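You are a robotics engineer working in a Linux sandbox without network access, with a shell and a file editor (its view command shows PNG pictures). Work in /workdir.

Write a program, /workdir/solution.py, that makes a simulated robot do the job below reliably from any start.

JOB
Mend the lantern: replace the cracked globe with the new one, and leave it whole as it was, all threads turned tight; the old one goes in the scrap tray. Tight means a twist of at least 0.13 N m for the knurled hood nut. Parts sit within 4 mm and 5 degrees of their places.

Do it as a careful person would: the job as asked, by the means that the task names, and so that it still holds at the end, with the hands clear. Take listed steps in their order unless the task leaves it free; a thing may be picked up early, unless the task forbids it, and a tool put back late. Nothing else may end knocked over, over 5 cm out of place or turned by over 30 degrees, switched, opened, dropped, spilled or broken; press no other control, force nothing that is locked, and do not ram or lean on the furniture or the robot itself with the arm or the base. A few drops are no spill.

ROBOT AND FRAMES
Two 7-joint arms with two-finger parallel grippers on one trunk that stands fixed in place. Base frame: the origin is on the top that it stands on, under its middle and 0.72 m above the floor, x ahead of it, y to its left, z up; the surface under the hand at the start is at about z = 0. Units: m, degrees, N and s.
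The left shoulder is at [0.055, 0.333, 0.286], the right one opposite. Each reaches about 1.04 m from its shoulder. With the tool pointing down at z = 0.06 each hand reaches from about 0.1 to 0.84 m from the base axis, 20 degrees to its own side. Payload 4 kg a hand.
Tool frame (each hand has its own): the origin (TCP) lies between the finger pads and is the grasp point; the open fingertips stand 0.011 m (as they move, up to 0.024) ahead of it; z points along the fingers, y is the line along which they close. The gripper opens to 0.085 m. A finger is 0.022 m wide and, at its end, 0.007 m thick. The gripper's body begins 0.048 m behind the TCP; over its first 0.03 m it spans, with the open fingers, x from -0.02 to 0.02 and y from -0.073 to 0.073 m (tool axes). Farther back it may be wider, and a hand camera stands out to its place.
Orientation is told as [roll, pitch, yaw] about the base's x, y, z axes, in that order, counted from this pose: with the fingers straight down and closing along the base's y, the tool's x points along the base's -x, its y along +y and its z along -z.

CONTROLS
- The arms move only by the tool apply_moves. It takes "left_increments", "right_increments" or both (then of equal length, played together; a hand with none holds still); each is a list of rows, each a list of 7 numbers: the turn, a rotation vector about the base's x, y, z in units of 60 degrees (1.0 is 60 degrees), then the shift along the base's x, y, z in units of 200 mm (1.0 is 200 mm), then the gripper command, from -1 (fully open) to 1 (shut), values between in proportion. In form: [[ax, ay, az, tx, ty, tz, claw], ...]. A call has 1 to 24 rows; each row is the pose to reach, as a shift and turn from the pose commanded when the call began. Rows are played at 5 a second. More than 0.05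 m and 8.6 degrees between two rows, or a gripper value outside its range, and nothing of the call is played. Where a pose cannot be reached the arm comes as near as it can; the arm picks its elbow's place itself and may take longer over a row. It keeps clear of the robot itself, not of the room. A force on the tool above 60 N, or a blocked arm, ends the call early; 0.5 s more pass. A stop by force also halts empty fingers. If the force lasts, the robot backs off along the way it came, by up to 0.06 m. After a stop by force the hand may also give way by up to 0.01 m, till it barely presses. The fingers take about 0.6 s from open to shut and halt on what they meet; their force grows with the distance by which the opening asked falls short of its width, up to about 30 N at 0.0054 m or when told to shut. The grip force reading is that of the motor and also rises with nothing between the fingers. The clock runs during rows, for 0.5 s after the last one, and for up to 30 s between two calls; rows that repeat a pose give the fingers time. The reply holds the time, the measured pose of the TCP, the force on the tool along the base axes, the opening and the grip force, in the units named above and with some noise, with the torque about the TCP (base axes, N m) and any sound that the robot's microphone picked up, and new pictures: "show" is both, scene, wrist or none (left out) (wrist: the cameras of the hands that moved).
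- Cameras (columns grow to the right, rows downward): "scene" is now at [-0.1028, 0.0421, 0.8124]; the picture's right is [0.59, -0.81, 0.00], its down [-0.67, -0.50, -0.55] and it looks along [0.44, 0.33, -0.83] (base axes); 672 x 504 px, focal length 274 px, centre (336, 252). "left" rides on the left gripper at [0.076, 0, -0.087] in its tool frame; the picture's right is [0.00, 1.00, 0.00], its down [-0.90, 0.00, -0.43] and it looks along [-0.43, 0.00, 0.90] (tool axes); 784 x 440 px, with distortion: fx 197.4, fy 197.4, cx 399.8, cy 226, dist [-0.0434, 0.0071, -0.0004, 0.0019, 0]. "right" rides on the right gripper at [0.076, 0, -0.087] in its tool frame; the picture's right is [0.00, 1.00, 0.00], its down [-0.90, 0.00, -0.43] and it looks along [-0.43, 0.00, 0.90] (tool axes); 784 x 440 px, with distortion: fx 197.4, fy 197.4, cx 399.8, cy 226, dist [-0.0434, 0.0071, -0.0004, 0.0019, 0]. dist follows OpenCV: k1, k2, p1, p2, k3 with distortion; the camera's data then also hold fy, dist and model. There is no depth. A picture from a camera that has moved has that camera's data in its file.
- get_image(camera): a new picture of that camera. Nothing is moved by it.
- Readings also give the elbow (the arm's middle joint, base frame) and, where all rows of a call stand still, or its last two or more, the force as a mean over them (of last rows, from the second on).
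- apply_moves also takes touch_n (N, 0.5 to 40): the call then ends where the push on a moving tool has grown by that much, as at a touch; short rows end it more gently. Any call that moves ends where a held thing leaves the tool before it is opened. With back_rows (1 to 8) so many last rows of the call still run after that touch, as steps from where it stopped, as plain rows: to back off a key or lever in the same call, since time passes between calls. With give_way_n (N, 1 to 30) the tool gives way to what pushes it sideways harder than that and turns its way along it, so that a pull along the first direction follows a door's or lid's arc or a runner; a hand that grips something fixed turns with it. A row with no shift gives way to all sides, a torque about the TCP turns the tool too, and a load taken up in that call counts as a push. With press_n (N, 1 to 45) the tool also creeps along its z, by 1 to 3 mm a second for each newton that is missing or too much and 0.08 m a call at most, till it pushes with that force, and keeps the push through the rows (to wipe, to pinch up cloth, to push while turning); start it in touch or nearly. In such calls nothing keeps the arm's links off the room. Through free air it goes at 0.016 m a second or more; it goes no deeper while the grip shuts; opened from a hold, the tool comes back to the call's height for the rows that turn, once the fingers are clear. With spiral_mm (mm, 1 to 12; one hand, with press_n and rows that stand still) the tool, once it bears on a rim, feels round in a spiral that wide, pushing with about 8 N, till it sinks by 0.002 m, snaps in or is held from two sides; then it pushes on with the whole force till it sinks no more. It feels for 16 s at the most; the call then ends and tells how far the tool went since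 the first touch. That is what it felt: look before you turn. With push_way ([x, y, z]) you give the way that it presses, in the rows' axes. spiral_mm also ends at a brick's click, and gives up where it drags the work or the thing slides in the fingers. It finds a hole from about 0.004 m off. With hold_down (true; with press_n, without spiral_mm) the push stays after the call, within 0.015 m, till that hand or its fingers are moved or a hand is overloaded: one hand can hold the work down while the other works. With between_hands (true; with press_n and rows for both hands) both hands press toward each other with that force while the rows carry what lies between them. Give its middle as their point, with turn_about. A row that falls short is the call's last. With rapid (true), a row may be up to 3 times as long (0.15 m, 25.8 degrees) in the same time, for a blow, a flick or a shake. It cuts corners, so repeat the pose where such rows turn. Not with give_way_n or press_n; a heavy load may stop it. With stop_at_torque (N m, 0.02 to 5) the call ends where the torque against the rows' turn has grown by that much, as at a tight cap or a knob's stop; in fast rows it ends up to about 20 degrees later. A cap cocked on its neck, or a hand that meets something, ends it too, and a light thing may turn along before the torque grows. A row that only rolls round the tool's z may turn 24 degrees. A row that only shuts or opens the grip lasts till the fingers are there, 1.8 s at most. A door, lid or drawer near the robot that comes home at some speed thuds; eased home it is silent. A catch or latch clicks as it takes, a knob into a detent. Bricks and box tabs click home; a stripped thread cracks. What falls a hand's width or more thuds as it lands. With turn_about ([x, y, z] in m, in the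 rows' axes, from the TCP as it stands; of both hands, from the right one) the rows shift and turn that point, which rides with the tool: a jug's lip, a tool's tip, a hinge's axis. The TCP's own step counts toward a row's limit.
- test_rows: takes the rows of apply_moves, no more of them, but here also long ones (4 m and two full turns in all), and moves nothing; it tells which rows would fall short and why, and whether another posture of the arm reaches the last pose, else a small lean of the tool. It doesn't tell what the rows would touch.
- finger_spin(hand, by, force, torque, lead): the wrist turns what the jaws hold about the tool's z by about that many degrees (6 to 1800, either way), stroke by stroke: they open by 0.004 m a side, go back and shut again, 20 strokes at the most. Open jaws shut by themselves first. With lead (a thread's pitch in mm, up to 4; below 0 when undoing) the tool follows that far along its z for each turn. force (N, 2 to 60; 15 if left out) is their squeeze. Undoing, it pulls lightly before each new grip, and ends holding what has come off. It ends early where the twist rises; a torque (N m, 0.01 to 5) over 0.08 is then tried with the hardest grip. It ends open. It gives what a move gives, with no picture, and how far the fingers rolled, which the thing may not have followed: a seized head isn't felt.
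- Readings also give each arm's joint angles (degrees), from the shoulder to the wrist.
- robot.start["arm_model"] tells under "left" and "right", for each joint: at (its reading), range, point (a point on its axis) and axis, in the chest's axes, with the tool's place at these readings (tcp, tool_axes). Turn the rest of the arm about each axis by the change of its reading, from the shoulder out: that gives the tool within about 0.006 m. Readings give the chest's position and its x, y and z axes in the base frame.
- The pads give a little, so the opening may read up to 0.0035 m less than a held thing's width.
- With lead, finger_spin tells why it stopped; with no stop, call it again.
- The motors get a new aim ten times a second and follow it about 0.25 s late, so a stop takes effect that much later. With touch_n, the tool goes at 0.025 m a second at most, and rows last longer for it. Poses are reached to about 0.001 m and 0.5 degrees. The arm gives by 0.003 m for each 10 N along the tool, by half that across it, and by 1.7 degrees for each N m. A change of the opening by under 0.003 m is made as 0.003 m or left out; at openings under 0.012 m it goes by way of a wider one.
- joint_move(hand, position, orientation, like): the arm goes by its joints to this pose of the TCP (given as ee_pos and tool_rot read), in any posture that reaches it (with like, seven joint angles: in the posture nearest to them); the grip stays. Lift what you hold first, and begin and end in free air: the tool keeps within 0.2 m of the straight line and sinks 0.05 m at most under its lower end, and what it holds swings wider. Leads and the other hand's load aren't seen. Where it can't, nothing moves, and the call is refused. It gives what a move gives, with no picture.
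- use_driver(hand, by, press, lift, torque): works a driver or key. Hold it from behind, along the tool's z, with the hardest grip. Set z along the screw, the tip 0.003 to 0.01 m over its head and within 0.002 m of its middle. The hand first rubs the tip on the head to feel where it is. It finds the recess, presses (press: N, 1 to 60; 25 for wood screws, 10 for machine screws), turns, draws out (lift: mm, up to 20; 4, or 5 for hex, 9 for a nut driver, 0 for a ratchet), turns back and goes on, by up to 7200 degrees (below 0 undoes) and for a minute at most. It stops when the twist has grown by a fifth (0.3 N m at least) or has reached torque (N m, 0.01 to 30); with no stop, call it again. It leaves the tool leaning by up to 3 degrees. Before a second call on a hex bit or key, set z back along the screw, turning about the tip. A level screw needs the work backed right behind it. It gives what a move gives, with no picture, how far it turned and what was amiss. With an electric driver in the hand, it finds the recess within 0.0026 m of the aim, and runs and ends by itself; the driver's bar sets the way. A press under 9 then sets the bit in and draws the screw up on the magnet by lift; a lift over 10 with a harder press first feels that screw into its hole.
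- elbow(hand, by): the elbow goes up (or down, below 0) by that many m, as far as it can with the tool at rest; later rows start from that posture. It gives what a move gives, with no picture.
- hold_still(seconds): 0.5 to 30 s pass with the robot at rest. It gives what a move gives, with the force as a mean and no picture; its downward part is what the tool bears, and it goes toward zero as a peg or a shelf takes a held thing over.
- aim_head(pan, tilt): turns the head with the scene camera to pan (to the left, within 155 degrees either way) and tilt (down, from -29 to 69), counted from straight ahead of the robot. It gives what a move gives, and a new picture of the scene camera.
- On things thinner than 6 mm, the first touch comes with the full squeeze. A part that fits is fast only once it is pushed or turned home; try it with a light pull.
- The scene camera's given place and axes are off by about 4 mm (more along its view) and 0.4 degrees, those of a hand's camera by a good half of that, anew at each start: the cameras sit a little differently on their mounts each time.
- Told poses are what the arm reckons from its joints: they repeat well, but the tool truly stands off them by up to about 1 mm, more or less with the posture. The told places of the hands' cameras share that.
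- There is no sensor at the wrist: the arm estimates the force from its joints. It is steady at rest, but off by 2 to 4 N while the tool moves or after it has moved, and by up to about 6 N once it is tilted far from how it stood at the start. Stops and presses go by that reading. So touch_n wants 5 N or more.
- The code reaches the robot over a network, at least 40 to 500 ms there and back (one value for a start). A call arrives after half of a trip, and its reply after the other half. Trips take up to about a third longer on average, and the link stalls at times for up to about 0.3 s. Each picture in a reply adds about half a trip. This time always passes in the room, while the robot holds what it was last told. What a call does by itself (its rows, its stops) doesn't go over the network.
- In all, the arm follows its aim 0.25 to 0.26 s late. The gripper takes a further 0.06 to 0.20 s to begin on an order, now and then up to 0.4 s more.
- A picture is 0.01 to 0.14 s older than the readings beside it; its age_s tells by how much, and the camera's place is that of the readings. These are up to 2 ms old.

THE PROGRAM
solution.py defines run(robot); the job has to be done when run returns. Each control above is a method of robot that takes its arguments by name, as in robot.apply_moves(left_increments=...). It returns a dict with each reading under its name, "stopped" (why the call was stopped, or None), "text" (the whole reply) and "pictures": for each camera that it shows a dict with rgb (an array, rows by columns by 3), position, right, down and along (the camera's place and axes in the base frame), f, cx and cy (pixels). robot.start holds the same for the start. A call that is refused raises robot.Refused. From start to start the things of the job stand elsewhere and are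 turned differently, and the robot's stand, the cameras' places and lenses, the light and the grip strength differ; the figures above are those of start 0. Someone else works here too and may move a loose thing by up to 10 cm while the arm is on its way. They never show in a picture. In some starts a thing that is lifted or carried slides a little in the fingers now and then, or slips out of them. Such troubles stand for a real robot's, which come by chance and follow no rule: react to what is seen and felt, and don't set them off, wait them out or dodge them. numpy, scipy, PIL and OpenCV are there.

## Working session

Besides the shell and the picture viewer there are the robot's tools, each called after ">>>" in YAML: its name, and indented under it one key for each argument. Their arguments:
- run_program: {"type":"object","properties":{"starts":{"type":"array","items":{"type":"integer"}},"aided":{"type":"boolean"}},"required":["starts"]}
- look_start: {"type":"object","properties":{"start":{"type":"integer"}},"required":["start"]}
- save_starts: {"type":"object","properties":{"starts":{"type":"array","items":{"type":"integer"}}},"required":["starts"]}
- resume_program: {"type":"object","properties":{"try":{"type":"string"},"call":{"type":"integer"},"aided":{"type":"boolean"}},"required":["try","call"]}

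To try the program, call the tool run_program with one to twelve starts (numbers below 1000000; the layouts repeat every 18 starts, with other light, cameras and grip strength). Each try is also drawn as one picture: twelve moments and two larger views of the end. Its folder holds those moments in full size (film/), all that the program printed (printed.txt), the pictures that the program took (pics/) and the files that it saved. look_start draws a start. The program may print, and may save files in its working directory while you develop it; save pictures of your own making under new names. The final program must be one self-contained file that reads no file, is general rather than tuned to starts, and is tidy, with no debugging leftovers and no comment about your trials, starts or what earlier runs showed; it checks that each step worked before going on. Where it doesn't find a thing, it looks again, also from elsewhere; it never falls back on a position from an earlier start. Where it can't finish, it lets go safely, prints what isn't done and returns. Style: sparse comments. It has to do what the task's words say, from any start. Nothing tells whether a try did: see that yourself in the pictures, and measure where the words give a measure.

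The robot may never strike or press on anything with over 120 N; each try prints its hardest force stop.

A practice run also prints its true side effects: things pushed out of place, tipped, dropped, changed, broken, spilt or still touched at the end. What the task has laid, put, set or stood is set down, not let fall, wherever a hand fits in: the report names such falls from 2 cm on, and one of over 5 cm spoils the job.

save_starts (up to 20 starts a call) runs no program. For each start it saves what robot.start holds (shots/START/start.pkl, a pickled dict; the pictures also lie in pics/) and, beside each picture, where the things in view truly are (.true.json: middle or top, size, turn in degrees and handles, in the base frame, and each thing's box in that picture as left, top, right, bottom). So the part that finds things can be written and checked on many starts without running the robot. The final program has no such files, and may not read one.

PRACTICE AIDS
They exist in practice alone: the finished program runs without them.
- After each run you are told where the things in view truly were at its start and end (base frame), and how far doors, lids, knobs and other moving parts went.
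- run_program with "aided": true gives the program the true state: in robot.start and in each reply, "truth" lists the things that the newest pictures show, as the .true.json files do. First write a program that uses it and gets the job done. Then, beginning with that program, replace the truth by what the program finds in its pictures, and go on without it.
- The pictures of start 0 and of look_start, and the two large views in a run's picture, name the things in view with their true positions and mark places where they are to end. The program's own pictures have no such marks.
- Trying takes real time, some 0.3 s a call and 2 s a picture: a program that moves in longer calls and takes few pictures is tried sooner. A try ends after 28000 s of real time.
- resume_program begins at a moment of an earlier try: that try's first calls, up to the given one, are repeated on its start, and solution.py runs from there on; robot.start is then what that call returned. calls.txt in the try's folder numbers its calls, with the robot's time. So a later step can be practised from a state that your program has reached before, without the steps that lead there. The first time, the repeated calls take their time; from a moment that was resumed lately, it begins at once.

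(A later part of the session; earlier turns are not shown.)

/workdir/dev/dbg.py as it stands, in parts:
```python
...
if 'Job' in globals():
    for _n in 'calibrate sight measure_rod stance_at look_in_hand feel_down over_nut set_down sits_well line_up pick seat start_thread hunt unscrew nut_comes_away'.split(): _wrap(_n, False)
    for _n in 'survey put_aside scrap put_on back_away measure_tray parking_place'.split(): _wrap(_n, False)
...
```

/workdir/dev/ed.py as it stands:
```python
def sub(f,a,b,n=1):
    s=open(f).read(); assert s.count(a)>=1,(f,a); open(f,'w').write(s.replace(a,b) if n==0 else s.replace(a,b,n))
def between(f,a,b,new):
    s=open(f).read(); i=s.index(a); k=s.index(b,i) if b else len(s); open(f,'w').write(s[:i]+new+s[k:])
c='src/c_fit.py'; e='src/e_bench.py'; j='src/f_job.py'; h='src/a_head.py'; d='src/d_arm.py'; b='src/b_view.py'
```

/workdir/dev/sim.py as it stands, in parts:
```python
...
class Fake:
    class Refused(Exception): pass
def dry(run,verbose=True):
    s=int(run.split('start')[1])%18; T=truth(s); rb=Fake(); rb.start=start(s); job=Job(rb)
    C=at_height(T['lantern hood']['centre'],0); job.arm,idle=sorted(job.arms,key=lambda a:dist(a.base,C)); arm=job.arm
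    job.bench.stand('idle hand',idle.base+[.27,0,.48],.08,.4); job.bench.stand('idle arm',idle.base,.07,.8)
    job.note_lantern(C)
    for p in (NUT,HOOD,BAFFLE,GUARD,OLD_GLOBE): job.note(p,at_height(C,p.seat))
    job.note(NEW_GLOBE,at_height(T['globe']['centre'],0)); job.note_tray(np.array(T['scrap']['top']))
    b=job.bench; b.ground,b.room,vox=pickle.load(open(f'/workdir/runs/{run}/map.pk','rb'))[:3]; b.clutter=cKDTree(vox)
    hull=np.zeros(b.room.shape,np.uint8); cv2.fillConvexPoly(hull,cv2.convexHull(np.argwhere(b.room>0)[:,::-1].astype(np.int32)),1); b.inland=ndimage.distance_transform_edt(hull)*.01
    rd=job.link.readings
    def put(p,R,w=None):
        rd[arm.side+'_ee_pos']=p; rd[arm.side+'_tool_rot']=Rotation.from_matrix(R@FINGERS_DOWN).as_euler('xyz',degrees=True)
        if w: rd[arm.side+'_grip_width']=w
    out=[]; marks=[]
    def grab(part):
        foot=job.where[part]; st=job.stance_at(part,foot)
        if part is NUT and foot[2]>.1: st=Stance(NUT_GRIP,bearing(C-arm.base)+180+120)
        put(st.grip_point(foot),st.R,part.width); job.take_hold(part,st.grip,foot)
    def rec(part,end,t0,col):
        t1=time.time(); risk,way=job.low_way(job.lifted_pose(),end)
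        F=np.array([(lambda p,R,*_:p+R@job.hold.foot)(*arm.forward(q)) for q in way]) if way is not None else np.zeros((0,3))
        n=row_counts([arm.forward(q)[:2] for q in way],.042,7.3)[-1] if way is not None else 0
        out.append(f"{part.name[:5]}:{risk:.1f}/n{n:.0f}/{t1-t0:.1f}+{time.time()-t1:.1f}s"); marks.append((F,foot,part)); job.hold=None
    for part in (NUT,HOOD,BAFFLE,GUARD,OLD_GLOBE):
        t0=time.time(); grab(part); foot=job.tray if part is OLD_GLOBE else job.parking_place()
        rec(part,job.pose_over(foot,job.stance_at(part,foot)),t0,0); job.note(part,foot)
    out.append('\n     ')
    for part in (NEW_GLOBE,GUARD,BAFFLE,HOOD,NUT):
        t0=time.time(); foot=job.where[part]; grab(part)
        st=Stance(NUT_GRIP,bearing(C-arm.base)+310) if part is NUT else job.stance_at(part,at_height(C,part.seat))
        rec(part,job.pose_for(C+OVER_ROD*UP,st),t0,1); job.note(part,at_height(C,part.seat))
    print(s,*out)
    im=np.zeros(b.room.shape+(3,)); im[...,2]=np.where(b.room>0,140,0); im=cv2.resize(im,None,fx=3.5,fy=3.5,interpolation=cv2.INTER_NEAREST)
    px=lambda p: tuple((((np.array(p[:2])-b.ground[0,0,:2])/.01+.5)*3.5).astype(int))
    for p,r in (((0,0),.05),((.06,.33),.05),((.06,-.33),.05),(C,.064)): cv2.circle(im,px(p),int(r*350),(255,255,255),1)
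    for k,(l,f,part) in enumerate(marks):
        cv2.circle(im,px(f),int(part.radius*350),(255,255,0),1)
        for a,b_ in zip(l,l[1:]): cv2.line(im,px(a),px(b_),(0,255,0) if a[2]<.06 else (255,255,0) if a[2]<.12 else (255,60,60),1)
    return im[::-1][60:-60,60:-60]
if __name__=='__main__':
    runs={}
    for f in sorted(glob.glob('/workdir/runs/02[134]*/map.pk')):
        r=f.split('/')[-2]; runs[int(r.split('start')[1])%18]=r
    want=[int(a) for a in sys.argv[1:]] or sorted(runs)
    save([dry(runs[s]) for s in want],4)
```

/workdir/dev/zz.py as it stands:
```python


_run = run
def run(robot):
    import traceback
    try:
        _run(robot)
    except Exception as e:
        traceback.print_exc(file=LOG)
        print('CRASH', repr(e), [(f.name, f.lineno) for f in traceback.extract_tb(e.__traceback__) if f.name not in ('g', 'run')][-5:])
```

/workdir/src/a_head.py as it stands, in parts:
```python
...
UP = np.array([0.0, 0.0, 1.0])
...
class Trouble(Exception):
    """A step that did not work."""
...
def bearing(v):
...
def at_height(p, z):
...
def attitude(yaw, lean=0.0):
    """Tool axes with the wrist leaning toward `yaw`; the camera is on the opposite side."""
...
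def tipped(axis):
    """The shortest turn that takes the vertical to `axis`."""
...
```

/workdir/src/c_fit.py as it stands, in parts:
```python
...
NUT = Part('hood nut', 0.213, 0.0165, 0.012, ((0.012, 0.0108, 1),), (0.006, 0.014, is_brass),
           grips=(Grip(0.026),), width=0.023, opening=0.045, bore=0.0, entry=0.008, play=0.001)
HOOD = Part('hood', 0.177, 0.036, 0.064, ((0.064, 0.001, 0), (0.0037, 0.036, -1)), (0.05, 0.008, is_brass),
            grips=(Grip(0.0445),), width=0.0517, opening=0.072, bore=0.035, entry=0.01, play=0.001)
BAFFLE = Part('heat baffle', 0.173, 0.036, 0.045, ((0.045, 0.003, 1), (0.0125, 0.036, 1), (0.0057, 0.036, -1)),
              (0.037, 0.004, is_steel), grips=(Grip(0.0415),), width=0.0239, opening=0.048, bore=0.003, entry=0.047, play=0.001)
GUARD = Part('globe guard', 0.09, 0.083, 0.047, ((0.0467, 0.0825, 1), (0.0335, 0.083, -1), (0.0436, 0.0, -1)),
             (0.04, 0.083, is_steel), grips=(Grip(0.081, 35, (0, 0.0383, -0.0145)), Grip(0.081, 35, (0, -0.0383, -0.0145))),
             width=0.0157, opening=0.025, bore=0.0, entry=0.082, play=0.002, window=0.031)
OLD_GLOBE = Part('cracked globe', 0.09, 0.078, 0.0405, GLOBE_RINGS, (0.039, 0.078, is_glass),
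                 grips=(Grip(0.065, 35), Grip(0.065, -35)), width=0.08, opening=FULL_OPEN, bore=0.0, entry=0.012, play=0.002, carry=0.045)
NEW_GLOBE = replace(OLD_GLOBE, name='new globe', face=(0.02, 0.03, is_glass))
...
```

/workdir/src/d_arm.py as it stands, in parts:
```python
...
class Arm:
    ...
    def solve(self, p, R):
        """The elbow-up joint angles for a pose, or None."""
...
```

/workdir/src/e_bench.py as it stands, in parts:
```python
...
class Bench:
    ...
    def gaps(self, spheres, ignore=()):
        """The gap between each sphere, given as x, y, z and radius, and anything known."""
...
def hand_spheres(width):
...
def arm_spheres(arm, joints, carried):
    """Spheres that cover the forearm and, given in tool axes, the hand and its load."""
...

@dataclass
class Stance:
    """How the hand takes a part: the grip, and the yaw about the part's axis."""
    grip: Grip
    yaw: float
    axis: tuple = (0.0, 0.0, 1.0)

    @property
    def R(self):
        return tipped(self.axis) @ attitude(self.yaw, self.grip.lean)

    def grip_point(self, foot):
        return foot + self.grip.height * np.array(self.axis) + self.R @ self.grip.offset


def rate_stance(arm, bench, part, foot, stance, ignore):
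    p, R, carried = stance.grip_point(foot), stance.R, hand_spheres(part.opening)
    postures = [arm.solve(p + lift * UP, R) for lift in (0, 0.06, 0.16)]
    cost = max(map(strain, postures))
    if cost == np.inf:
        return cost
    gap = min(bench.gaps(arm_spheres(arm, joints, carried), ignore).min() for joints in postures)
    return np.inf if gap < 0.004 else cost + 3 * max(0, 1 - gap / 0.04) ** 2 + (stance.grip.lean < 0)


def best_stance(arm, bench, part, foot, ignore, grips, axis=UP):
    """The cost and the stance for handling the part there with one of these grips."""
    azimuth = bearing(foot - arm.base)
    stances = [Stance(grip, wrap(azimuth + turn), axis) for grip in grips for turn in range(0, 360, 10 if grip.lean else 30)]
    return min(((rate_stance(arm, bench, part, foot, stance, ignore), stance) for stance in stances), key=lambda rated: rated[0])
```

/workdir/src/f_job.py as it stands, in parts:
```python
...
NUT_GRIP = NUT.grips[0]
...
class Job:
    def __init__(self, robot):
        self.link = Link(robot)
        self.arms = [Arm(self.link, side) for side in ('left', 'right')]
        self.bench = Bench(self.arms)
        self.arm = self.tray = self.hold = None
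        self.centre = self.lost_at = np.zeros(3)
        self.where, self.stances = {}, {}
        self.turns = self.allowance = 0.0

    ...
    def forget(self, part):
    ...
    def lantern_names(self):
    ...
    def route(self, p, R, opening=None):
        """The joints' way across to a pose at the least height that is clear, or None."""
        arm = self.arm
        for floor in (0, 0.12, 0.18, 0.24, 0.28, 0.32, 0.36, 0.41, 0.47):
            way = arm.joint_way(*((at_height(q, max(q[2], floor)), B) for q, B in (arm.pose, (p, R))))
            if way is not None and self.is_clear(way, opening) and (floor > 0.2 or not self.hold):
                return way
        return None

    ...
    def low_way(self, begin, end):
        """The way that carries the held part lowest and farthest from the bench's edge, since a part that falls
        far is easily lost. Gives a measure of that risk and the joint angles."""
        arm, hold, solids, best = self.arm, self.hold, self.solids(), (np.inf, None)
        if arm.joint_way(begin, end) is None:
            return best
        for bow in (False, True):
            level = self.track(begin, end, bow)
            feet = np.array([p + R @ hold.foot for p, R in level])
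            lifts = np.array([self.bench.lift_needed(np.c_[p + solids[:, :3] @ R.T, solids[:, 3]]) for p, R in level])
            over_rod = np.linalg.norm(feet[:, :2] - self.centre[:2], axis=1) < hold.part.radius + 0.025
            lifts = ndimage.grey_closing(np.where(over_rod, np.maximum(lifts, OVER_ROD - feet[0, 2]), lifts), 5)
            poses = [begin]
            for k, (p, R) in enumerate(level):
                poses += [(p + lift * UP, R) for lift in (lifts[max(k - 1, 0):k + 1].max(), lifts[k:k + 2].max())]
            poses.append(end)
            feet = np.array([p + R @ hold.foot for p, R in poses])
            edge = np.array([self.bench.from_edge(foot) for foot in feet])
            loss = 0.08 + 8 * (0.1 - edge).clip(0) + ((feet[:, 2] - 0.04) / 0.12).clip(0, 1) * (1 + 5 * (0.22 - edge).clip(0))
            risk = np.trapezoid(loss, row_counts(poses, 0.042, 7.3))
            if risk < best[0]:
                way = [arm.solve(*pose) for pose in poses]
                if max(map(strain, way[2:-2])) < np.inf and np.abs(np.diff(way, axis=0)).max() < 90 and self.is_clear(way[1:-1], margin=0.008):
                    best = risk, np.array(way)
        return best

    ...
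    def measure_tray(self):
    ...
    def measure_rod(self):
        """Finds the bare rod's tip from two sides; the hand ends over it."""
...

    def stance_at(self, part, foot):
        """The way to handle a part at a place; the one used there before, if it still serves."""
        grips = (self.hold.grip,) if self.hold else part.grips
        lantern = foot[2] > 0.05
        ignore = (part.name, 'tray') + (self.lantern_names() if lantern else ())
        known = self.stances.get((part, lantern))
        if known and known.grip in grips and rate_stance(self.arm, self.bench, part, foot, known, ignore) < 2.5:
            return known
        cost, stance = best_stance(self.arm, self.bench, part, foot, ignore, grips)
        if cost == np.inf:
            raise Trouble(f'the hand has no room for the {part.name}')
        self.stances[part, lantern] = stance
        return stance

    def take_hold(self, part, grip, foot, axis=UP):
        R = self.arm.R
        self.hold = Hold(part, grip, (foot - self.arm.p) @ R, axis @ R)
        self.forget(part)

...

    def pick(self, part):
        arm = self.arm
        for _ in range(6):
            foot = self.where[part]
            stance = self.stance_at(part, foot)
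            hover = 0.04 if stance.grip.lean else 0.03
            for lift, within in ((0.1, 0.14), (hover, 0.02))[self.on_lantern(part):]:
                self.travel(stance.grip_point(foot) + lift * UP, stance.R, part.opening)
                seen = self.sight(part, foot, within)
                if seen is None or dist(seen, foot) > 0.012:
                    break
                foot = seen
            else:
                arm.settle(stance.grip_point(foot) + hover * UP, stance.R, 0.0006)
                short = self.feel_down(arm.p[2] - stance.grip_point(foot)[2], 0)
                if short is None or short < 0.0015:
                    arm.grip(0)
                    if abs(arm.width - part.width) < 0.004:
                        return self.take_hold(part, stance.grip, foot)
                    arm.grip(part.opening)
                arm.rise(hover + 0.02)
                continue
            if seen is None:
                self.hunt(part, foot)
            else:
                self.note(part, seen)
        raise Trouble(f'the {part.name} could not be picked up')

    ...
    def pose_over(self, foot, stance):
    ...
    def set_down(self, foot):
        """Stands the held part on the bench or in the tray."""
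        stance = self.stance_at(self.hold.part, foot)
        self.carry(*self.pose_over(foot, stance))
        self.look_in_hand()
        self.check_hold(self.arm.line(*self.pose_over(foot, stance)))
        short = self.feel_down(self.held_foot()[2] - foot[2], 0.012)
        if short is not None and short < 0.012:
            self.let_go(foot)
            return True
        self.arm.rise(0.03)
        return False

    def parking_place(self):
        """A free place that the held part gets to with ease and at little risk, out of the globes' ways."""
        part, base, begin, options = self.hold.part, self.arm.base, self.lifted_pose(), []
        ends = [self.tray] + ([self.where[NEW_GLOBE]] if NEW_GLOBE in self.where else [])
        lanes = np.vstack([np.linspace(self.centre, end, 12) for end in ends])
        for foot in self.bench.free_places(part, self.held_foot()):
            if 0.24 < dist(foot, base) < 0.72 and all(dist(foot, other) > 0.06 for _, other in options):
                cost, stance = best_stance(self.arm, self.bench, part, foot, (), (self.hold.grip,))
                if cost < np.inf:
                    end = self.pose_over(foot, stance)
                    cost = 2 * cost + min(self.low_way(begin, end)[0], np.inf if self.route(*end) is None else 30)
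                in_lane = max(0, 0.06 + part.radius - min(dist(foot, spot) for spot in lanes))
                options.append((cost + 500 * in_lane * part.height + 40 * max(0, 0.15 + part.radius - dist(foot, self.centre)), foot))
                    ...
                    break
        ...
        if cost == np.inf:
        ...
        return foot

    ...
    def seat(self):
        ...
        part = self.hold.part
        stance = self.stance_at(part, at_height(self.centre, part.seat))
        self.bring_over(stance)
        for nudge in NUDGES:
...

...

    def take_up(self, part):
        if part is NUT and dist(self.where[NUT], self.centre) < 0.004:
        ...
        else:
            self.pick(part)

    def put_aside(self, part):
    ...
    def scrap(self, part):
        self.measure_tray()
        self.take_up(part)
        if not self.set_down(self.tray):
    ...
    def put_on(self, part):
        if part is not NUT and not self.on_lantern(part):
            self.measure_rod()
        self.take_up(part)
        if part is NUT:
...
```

View /tmp/a.png

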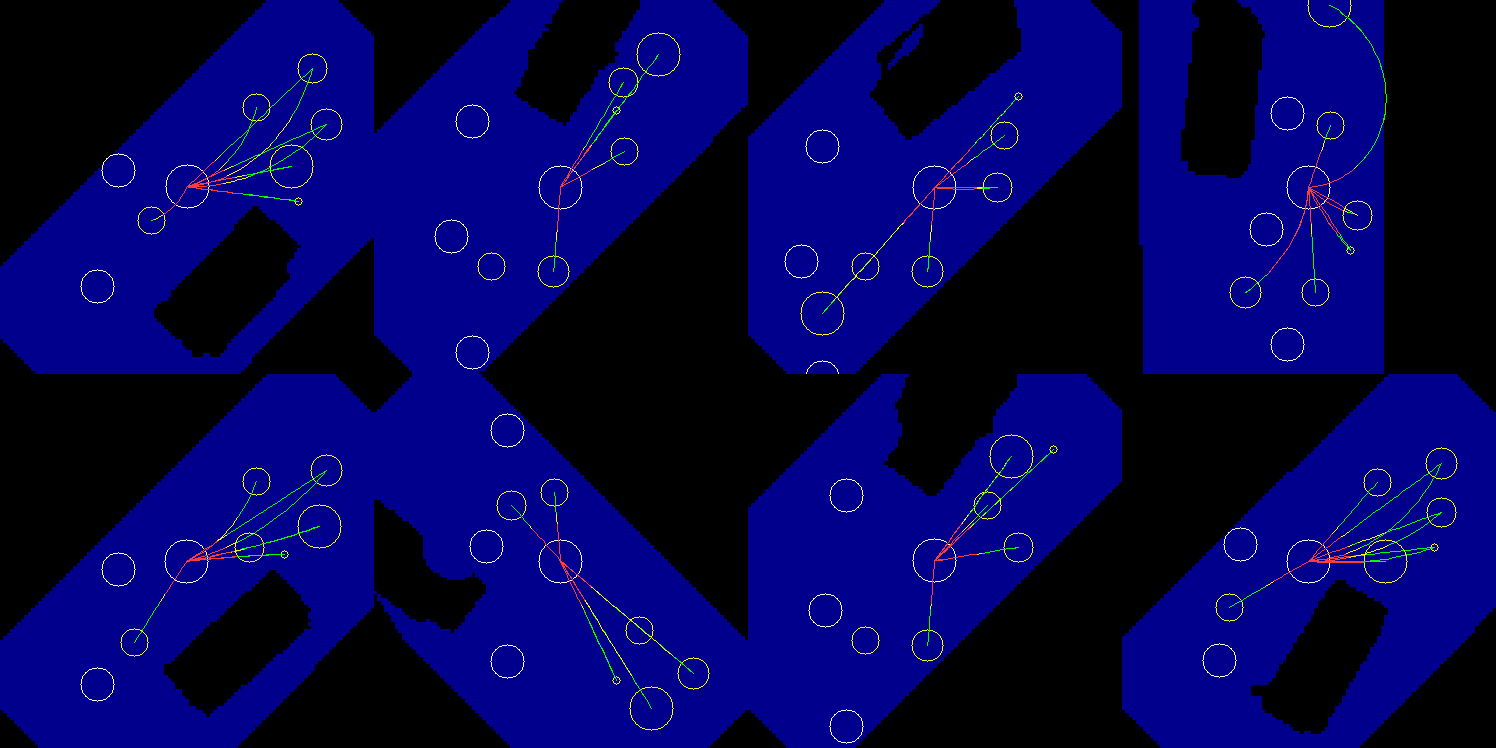

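```bash
cd /workdir; python - <<'E'
s=open('dev/sim.py').read()
s=s.replace("def dry(run,verbose=True):","def setup(run):").replace("    out=[]; marks=[]\n","    return job,put,s\ndef dry(run):\n    job,put,s=setup(run); arm=job.arm; C=job.centre; b=job.bench; out=[]; marks=[]\n")
s=s.replace("""if __name__=='__main__':
    runs={}
    for f in sorted(glob.glob('/workdir/runs/02[134]*/map.pk')):
        r=f.split('/')[-2]; runs[int(r.split('start')[1])%18]=r
""","""runs={}
for f in sorted(glob.glob('/workdir/runs/02[134]*/map.pk')):
    r=f.split('/')[-2]; runs[int(r.split('start')[1])%18]=r
if sys.argv[0].endswith('sim.py'):
""")
open('dev/sim.py','w').write(s)
E
python - <<'E'
exec(open('/workdir/dev/sim.py').read())
print(sorted(runs))
for s in (0,1,4,5,8):
    job,put,_=setup(runs[s]); arm=job.arm
    for p in (NUT,HOOD,BAFFLE,GUARD): job.forget(p)
    print('layout',s)
    for name,foot in (('lant',at_height(job.centre,.09)),('tray',job.tray),('new ',job.where[NEW_GLOBE])):
        az=bearing(foot-arm.base)
        for g in OLD_GLOBE.grips:
            cs=[rate_stance(arm,job.bench,OLD_GLOBE,foot,Stance(g,az+t),('tray','cracked globe','new globe' if name=='new ' else '')+(job.lantern_names() if name=='lant' else ())) for t in range(0,360,10)]
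            print(name,f'{g.lean:3}',''.join('.' if c==np.inf else str(min(9,int(c*3))) for c in cs))
E
```

```text
[0, 1, 2, 3, 4, 5, 6, 7, 8, 9, 10, 11, 13, 14, 15, 16, 17]
layout 0
lant  35 ....3332223...............3222333...
lant -35 ........433333333333333333334.......
tray  35 ...3221111111135.....5311111111223..
tray -35 ...4333333333333333333333333333334..
new   35 ....................................
new  -35 .............834569.................
layout 1
lant  35 ...33221111112.........21111112233..
lant -35 .....433333333333333333333333334....
tray  35 ...542211111247.....................
tray -35 ...................734433333333579..
new   35 ...3221111111124.....4311111111223..
new  -35 ...9997333333333333333333333333334..
layout 4
lant  35 ...322211111112.......210111112223..
lant -35 ....43333333333334443333333333435...
tray  35 ...33222211223..............832233..
tray -35 ...........4333333333333333333336...
new   35 ....4111000237.97...4210000001114...
new  -35 ..5333333333336.......6333347999.97.
layout 5
lant  35 ....33222224.............6..........
lant -35 .......7........73333333333335......
tray  35 ........300000124...................
tray -35 ..........................533333335.
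new   35 ....................................
new  -35 ............6433333333346...........
layout 8
lant  35 ...32221247753.........11111112233..
lant -35 .....3333333333333333333338....9....
tray  35 ...322211111225.......522111112233..
tray -35 ....43333333333333333333333333334...
new   35 .........5777.......73100000117.....
new  -35 .....53333338..............7999.....
```

```bash
cd /workdir; python - <<'E'
exec(open('/workdir/dev/ed.py').read())
between(e,'@dataclass\nclass Stance',None,'''@dataclass
class Stance:
    """How the hand takes a part: the grip, and the yaw about the part's axis."""
    grip: Grip
    yaw: float
    axis: tuple = (0.0, 0.0, 1.0)
    cost: float = 0.0
    roll: float = 0.0   # of the wrist's last joint

    @property
    def R(self):
        return tipped(self.axis) @ attitude(self.yaw, self.grip.lean)

    def grip_point(self, foot):
        return foot + self.grip.height * np.array(self.axis) + self.R @ self.grip.offset

    def cost_with(self, roll):
        return self.cost + abs(self.roll - roll) / 150


def stances(arm, bench, part, foot, grips, ignore, axis=UP):
    """All the ways in which the arm can handle the part at this place."""
    solids = hand_spheres(part.opening)
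    for grip in grips:
        for turn in range(0, 360, 10 if grip.lean else 30):
            stance = Stance(grip, bearing(foot - arm.base) + turn, axis)
            postures = [arm.solve(stance.grip_point(foot) + lift * UP, stance.R) for lift in (0, 0.06, 0.16)]
            cost = max(map(strain, postures))
            if cost < np.inf:
                gap = min(bench.gaps(arm_spheres(arm, joints, solids), ignore).min() for joints in postures)
                if gap > 0.004:
                    yield replace(stance, cost=cost + 3 * max(0, 1 - gap / 0.04) ** 2 + (grip.lean < 0), roll=postures[0][6])


''')
between(j,'    def stance_at','    def take_hold','''    def stances(self, part, foot):
        ignore = (part.name, 'tray') + (self.lantern_names() if foot[2] > 0.05 else ())
        return list(stances(self.arm, self.bench, part, foot, (self.hold.grip,) if self.hold else part.grips, ignore))

    def nut_stance(self):
        """The stance from which the nut is turned on to its thread."""
        return Stance(NUT_GRIP, bearing(self.centre - self.arm.base) + 180 + 130, roll=130 * self.arm.handedness)

    def stance_to_take(self, part, foot, goal):
        """The best way to take a part, with an eye on where it is to go."""
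        later = [] if goal is None else [self.nut_stance()] if part is NUT else self.stances(part, goal)

        def cost(stance):
            return stance.cost + min((other.cost_with(stance.roll) for other in later if other.grip == stance.grip), default=9)

        return min(self.stances(part, foot), key=cost, default=None)

    def stance_to_put(self, foot):
        roll = self.arm.solve(*self.arm.pose)[6]
        return min(self.stances(self.hold.part, foot), key=lambda stance: stance.cost_with(roll), default=None)

''')
sub(j,"def pick(self, part):","def pick(self, part, goal):")
sub(j,"            stance = self.stance_at(part, foot)\n","            stance = self.stance_to_take(part, foot, goal)\n            if stance is None:\n                raise Trouble(f'the hand has no room to take the {part.name}')\n")
sub(j,"        stance = self.stance_at(self.hold.part, foot)\n","        stance = self.stance_to_put(foot)\n        if stance is None:\n            return False\n")
sub(j,"""                cost, stance = best_stance(self.arm, self.bench, part, foot, (), (self.hold.grip,))
                if cost < np.inf:
                    end = self.pose_over(foot, stance)
                    cost = 2 * cost + min(""","""                cost, stance = np.inf, self.stance_to_put(foot)
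                if stance:
                    end = self.pose_over(foot, stance)
                    cost = 2 * stance.cost + min(""")
sub(j,"        stance = self.stance_at(part, at_height(self.centre, part.seat))\n","        stance = self.stance_to_put(at_height(self.centre, part.seat))\n        if stance is None:\n            return False\n")
sub(j,"""        arm = self.arm
        stance = Stance(NUT_GRIP, bearing(self.centre - arm.base) + 180 + 130)
""","""        arm, stance = self.arm, self.nut_stance()
""")
sub(j,"def take_up(self, part):","def take_up(self, part, goal=None):")
sub(j,"self.pick(part)\n","self.pick(part, goal)\n")
sub(j,"        self.measure_tray()\n        self.take_up(part)","        self.measure_tray()\n        self.take_up(part, self.tray)")
sub(j,"            self.measure_rod()\n        self.take_up(part)","            self.measure_rod()\n        self.take_up(part, at_height(self.centre, part.seat))")
sub(j,"self.where, self.stances = {}, {}","self.where = {}")
sub(j,"8 * (0.1 - edge).clip(0)","25 * (0.11 - edge).clip(0)")
sub('dev/dbg.py',"measure_rod stance_at","measure_rod stance_to_take")
sub('dev/sim.py',"def grab(part):\n        foot=job.where[part]; st=job.stance_at(part,foot)","def grab(part,goal=None):\n        foot=job.where[part]; st=job.stance_to_take(part,foot,goal)")
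sub('dev/sim.py',"grab(part); foot=job.tray","grab(part,job.tray if part is OLD_GLOBE else None); foot=job.tray")
sub('dev/sim.py',"job.stance_at(part,foot)","job.stance_to_put(foot)")
sub('dev/sim.py',"foot=job.where[part]; grab(part)","foot=job.where[part]; grab(part,at_height(C,part.seat))")
sub('dev/sim.py',"Stance(NUT_GRIP,bearing(C-arm.base)+310) if part is NUT else job.stance_at(part,at_height(C,part.seat))","job.nut_stance() if part is NUT else job.stance_to_put(at_height(C,part.seat))")
sub('dev/sim.py',"/{t1-t0:.1f}+{time.time()-t1:.1f}s","/{t1-t0:.0f}s")
sub('dev/sim.py',"    out.append('\\n     ')\n","")
E
python - <<'E'
exec(open('/workdir/dev/sim.py').read())
for s in (1,8):
    job,put,_=setup(runs[s]); st=job.nut_stance(); print(st.roll, job.arm.solve(st.grip_point(job.centre+.22*UP),st.R))
E
(python dev/sim.py 0 1 2 3 4 5 6 7 > /tmp/o1; cp /tmp/a.png /tmp/b.png) & sleep 20; python dev/sim.py 8 9 10 11 13 14 15 16 17 > /tmp/o2; wait; cat /tmp/o1 /tmp/o2
```

```text
130 [  36.61    5.01    0.    113.33   -0.01   61.65 -129.76]
-130 [ 61.9    6.58   0.   111.53   0.    61.88 130.24]
0 hood :7.9/n10/2s hood:7.8/n14/4s heat :8.3/n17/4s globe:8.4/n18/8s crack:7.8/n12/1s new g:9.9/n15/1s globe:9.3/n18/1s heat :11.4/n20/0s hood:7.8/n14/0s hood :16.7/n46/0s
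1 hood :7.8/n12/3s hood:9.5/n16/4s heat :8.2/n14/3s globe:10.2/n11/12s crack:8.4/n14/1s new g:8.4/n12/1s globe:10.2/n11/1s heat :7.6/n14/0s hood:8.0/n17/0s hood :11.6/n39/0s
2 hood :9.3/n14/5s hood:9.6/n17/4s heat :9.0/n12/4s globe:9.5/n10/14s crack:8.4/n14/1s new g:7.5/n11/1s globe:9.9/n10/1s heat :7.4/n12/0s hood:8.0/n17/0s hood :10.9/n39/0s
3 hood :7.9/n10/3s hood:7.7/n15/4s heat :8.1/n15/3s globe:8.7/n17/6s crack:7.7/n12/1s new g:10.5/n13/1s globe:8.9/n19/1s heat :8.1/n15/0s hood:7.8/n15/0s hood :16.7/n42/0s
4 hood :9.9/n14/8s hood:9.0/n17/4s heat :9.4/n9/9s globe:10.2/n11/14s crack:8.8/n16/1s new g:7.8/n11/1s globe:10.6/n11/1s heat :9.3/n9/0s hood:12.4/n17/0s hood :12.0/n39/0s
5 hood :9.7/n10/2s hood:50.5/n26/6s heat :8.2/n9/4s globe:12.0/n9/11s crack:8.1/n12/1s new g:11.4/n14/1s globe:11.9/n9/1s heat :8.5/n9/0s hood:50.6/n26/0s hood :21.8/n42/0s
6 hood :9.0/n13/4s hood:9.3/n16/3s heat :8.7/n17/4s globe:9.9/n14/16s crack:8.8/n16/1s new g:7.7/n12/1s globe:8.2/n14/1s heat :12.4/n17/0s hood:8.1/n17/0s hood :12.3/n40/0s
7 hood :7.9/n10/3s hood:8.1/n15/4s heat :8.3/n16/4s globe:8.9/n18/7s crack:7.8/n12/1s new g:9.8/n14/1s globe:12.6/n21/1s heat :9.9/n19/0s hood:8.2/n15/0s hood :18.0/n42/0s
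8 hood :8.7/n15/2s hood:8.5/n17/2s heat :7.5/n11/2s globe:9.0/n17/6s crack:7.8/n12/1s new g:8.9/n10/1s globe:12.6/n17/1s heat :7.4/n10/0s hood:11.4/n17/0s hood :18.5/n50/0s
9 hood :8.7/n15/2s hood:8.6/n17/2s heat :7.6/n10/1s globe:9.3/n16/5s crack:7.8/n12/1s new g:9.3/n10/1s globe:9.5/n16/1s heat :7.6/n10/0s hood:11.6/n17/0s hood :18.5/n50/0s
10 hood :9.8/n13/3s hood:10.2/n16/7s heat :9.4/n11/2s globe:10.0/n11/13s crack:8.4/n14/1s new g:7.9/n12/1s globe:10.0/n11/1s heat :9.4/n11/0s hood:8.0/n16/0s hood :12.3/n39/0s
11 hood :7.9/n10/3s hood:7.8/n15/4s heat :7.3/n12/4s globe:8.7/n17/7s crack:7.8/n12/1s new g:9.7/n13/1s globe:9.1/n18/1s heat :7.4/n12/0s hood:7.8/n16/0s hood :14.6/n33/0s
13 hood :8.6/n13/3s hood:9.4/n15/3s heat :8.0/n11/2s globe:10.0/n11/13s crack:8.8/n16/1s new g:8.1/n10/1s globe:10.6/n11/1s heat :7.3/n11/0s hood:7.8/n15/0s hood :11.1/n39/0s
14 hood :7.8/n10/3s hood:7.6/n13/3s heat :8.3/n16/3s globe:8.8/n18/6s crack:7.8/n12/1s new g:9.6/n12/1s globe:12.0/n21/1s heat :8.7/n17/0s hood:7.7/n13/0s hood :17.6/n42/0s
15 hood :7.8/n10/3s hood:7.8/n13/4s heat :8.9/n16/4s globe:9.9/n11/13s crack:8.4/n14/1s new g:8.6/n10/1s globe:9.9/n11/1s heat :8.9/n16/0s hood:7.6/n13/0s hood :12.1/n41/0s
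16 hood :7.7/n12/2s hood:8.2/n15/3s heat :7.5/n11/2s globe:9.7/n18/12s crack:8.4/n14/1s new g:9.0/n11/1s globe:8.3/n18/1s heat :7.5/n11/0s hood:7.8/n15/0s hood :11.2/n39/0s
17 hood :7.9/n10/2s hood:7.7/n14/4s heat :8.1/n15/3s globe:8.7/n17/6s crack:7.7/n12/1s new g:10.7/n14/1s globe:10.6/n20/1s heat :8.1/n15/0s hood:8.0/n14/0s hood :14.9/n34/0s
```

```bash
cd /workdir && wc -l src/* && cat mk.sh && cat src/a_head.py src/b_view.py
```

```text
   77 src/a_head.py
   53 src/b_view.py
  224 src/c_fit.py
  178 src/d_arm.py
  201 src/e_bench.py
  679 src/f_job.py
 1412 total
#!/bin/bash
# mk.sh [extra files]: builds solution.py from src/ plus extras
cd /workdir; if [ $# -gt 0 ]; then cat src/*.py "$@" dev/zz.py > solution.py; else cat src/*.py > solution.py; fi; python -m py_compile solution.py && wc -l solution.py
"""Replace the cracked globe of a storm lantern and put the lantern together again."""
from contextlib import suppress
from dataclasses import dataclass, replace

import cv2
import numpy as np
from scipy import ndimage
from scipy.optimize import least_squares
from scipy.signal import fftconvolve
from scipy.spatial import cKDTree
from scipy.spatial.transform import Rotation

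UP = np.array([0.0, 0.0, 1.0])
FINGERS_DOWN = np.diag([-1.0, 1.0, -1.0])
CAMERA_IN_TOOL = np.array([0.076, 0.0, -0.087])
FULL_OPEN = 0.085
ROD_TOP = 0.221
TRAY_FLOOR = 0.004


class Trouble(Exception):
    """A step that did not work."""


def unit(v):
    return v / np.linalg.norm(v, axis=-1, keepdims=True)


def dist(a, b):
    return float(np.linalg.norm(np.subtract(a[:2], b[:2])))


def wrap(degrees):
    return (degrees + 180) % 360 - 180


def heading(degrees):
    a = np.radians(degrees)
    return np.stack([np.cos(a), np.sin(a), np.zeros_like(a)], -1)


def bearing(v):
    return float(np.degrees(np.arctan2(v[1], v[0])))


def at_height(p, z):
    return np.array([p[0], p[1], z])


def turned(rotvec):
    return Rotation.from_rotvec(rotvec, degrees=True).as_matrix()


def turn_between(a, b):
    return Rotation.from_matrix(b @ a.T).as_rotvec(degrees=True)


def attitude(yaw, lean=0.0):
    """Tool axes with the wrist leaning toward `yaw`; the camera is on the opposite side."""
    return Rotation.from_euler('yz', [lean, yaw], degrees=True).as_matrix() @ FINGERS_DOWN


def tilt_of(axis):
    return float(np.degrees(np.arccos(np.clip(axis[2], -1, 1))))


def tipped(axis):
    """The shortest turn that takes the vertical to `axis`."""
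    return turned(unit(np.cross(UP, axis) + [1e-9, 0, 0]) * tilt_of(axis))


def row_counts(poses, step, turn):
    """How many rows of this length and turn it takes to get to each of the poses."""
    return np.cumsum([0] + [max(np.linalg.norm(q - p) / step, np.linalg.norm(turn_between(R, B)) / turn, 1e-6)
                            for (p, R), (q, B) in zip(poses, poses[1:])])


class View:
    """A picture and the camera that took it."""

    def __init__(self, picture, mount=np.zeros(6)):
        self.picture = picture
        self.image = cv2.GaussianBlur(picture['rgb'].astype(np.float32), (0, 0), 0.6)
        told = np.array([picture['right'], picture['down'], picture['along']]).T
        self.told_axes = Rotation.from_matrix(told).as_matrix()
        self.hidden = np.zeros(self.image.shape[:2], np.uint8)
        self.remount(mount)

    def remount(self, mount):
        self.eye = self.picture['position'] + self.told_axes @ mount[:3]
        self.axes = self.told_axes @ turned(mount[3:])

    def project(self, points):
        pic = self.picture
        d = (np.asarray(points, float) - self.eye) @ self.axes
        depth = np.maximum(d[..., 2], 1e-4)
        x, y = np.clip(d[..., 0] / depth, -9, 9), np.clip(d[..., 1] / depth, -9, 9)
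        k1, k2, p1, p2, k3 = pic.get('dist', np.zeros(5))
        r2 = x * x + y * y
        k = 1 + r2 * (k1 + r2 * (k2 + r2 * k3))
        u = x * k + 2 * p1 * x * y + p2 * (r2 + 2 * x * x)
        v = y * k + p1 * (r2 + 2 * y * y) + 2 * p2 * x * y
        return np.stack([pic['cx'] + pic['f'] * u, pic['cy'] + pic.get('fy', pic['f']) * v], -1)

    def sample(self, pixels, image=None, how=cv2.INTER_CUBIC):
        pixels = np.atleast_2d(pixels[..., 0]).astype(np.float32), np.atleast_2d(pixels[..., 1]).astype(np.float32)
        return cv2.remap(self.image if image is None else image, *pixels, how)

    def shows(self, pixels):
        rows, columns = self.hidden.shape
        inside = np.all((pixels > 2) & (pixels < [columns - 3, rows - 3]), -1)
        return inside & (self.sample(pixels, self.hidden, cv2.INTER_NEAREST).reshape(inside.shape) == 0)

    def colours(self, points):
        return self.sample(self.project(points), how=cv2.INTER_LINEAR).reshape(*np.shape(points))


def plane(centre, half, step):
    """A level square of points; rows run along y and columns along x."""
    n = int(round(half / step))
    x, y = np.meshgrid(np.arange(-n, n + 1) * step, np.arange(-n, n + 1) * step)
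    return np.asarray(centre) + np.stack([x, y, np.zeros_like(x)], -1)


def circle(foot, axis, radius, height, count=120):
    a = unit(np.cross([0.0, 1.0, 0.0], axis))
    spokes = heading(np.arange(count) * 360.0 / count)[:, :2] @ [a, np.cross(axis, a)]
    return foot + height * axis + radius * spokes
```

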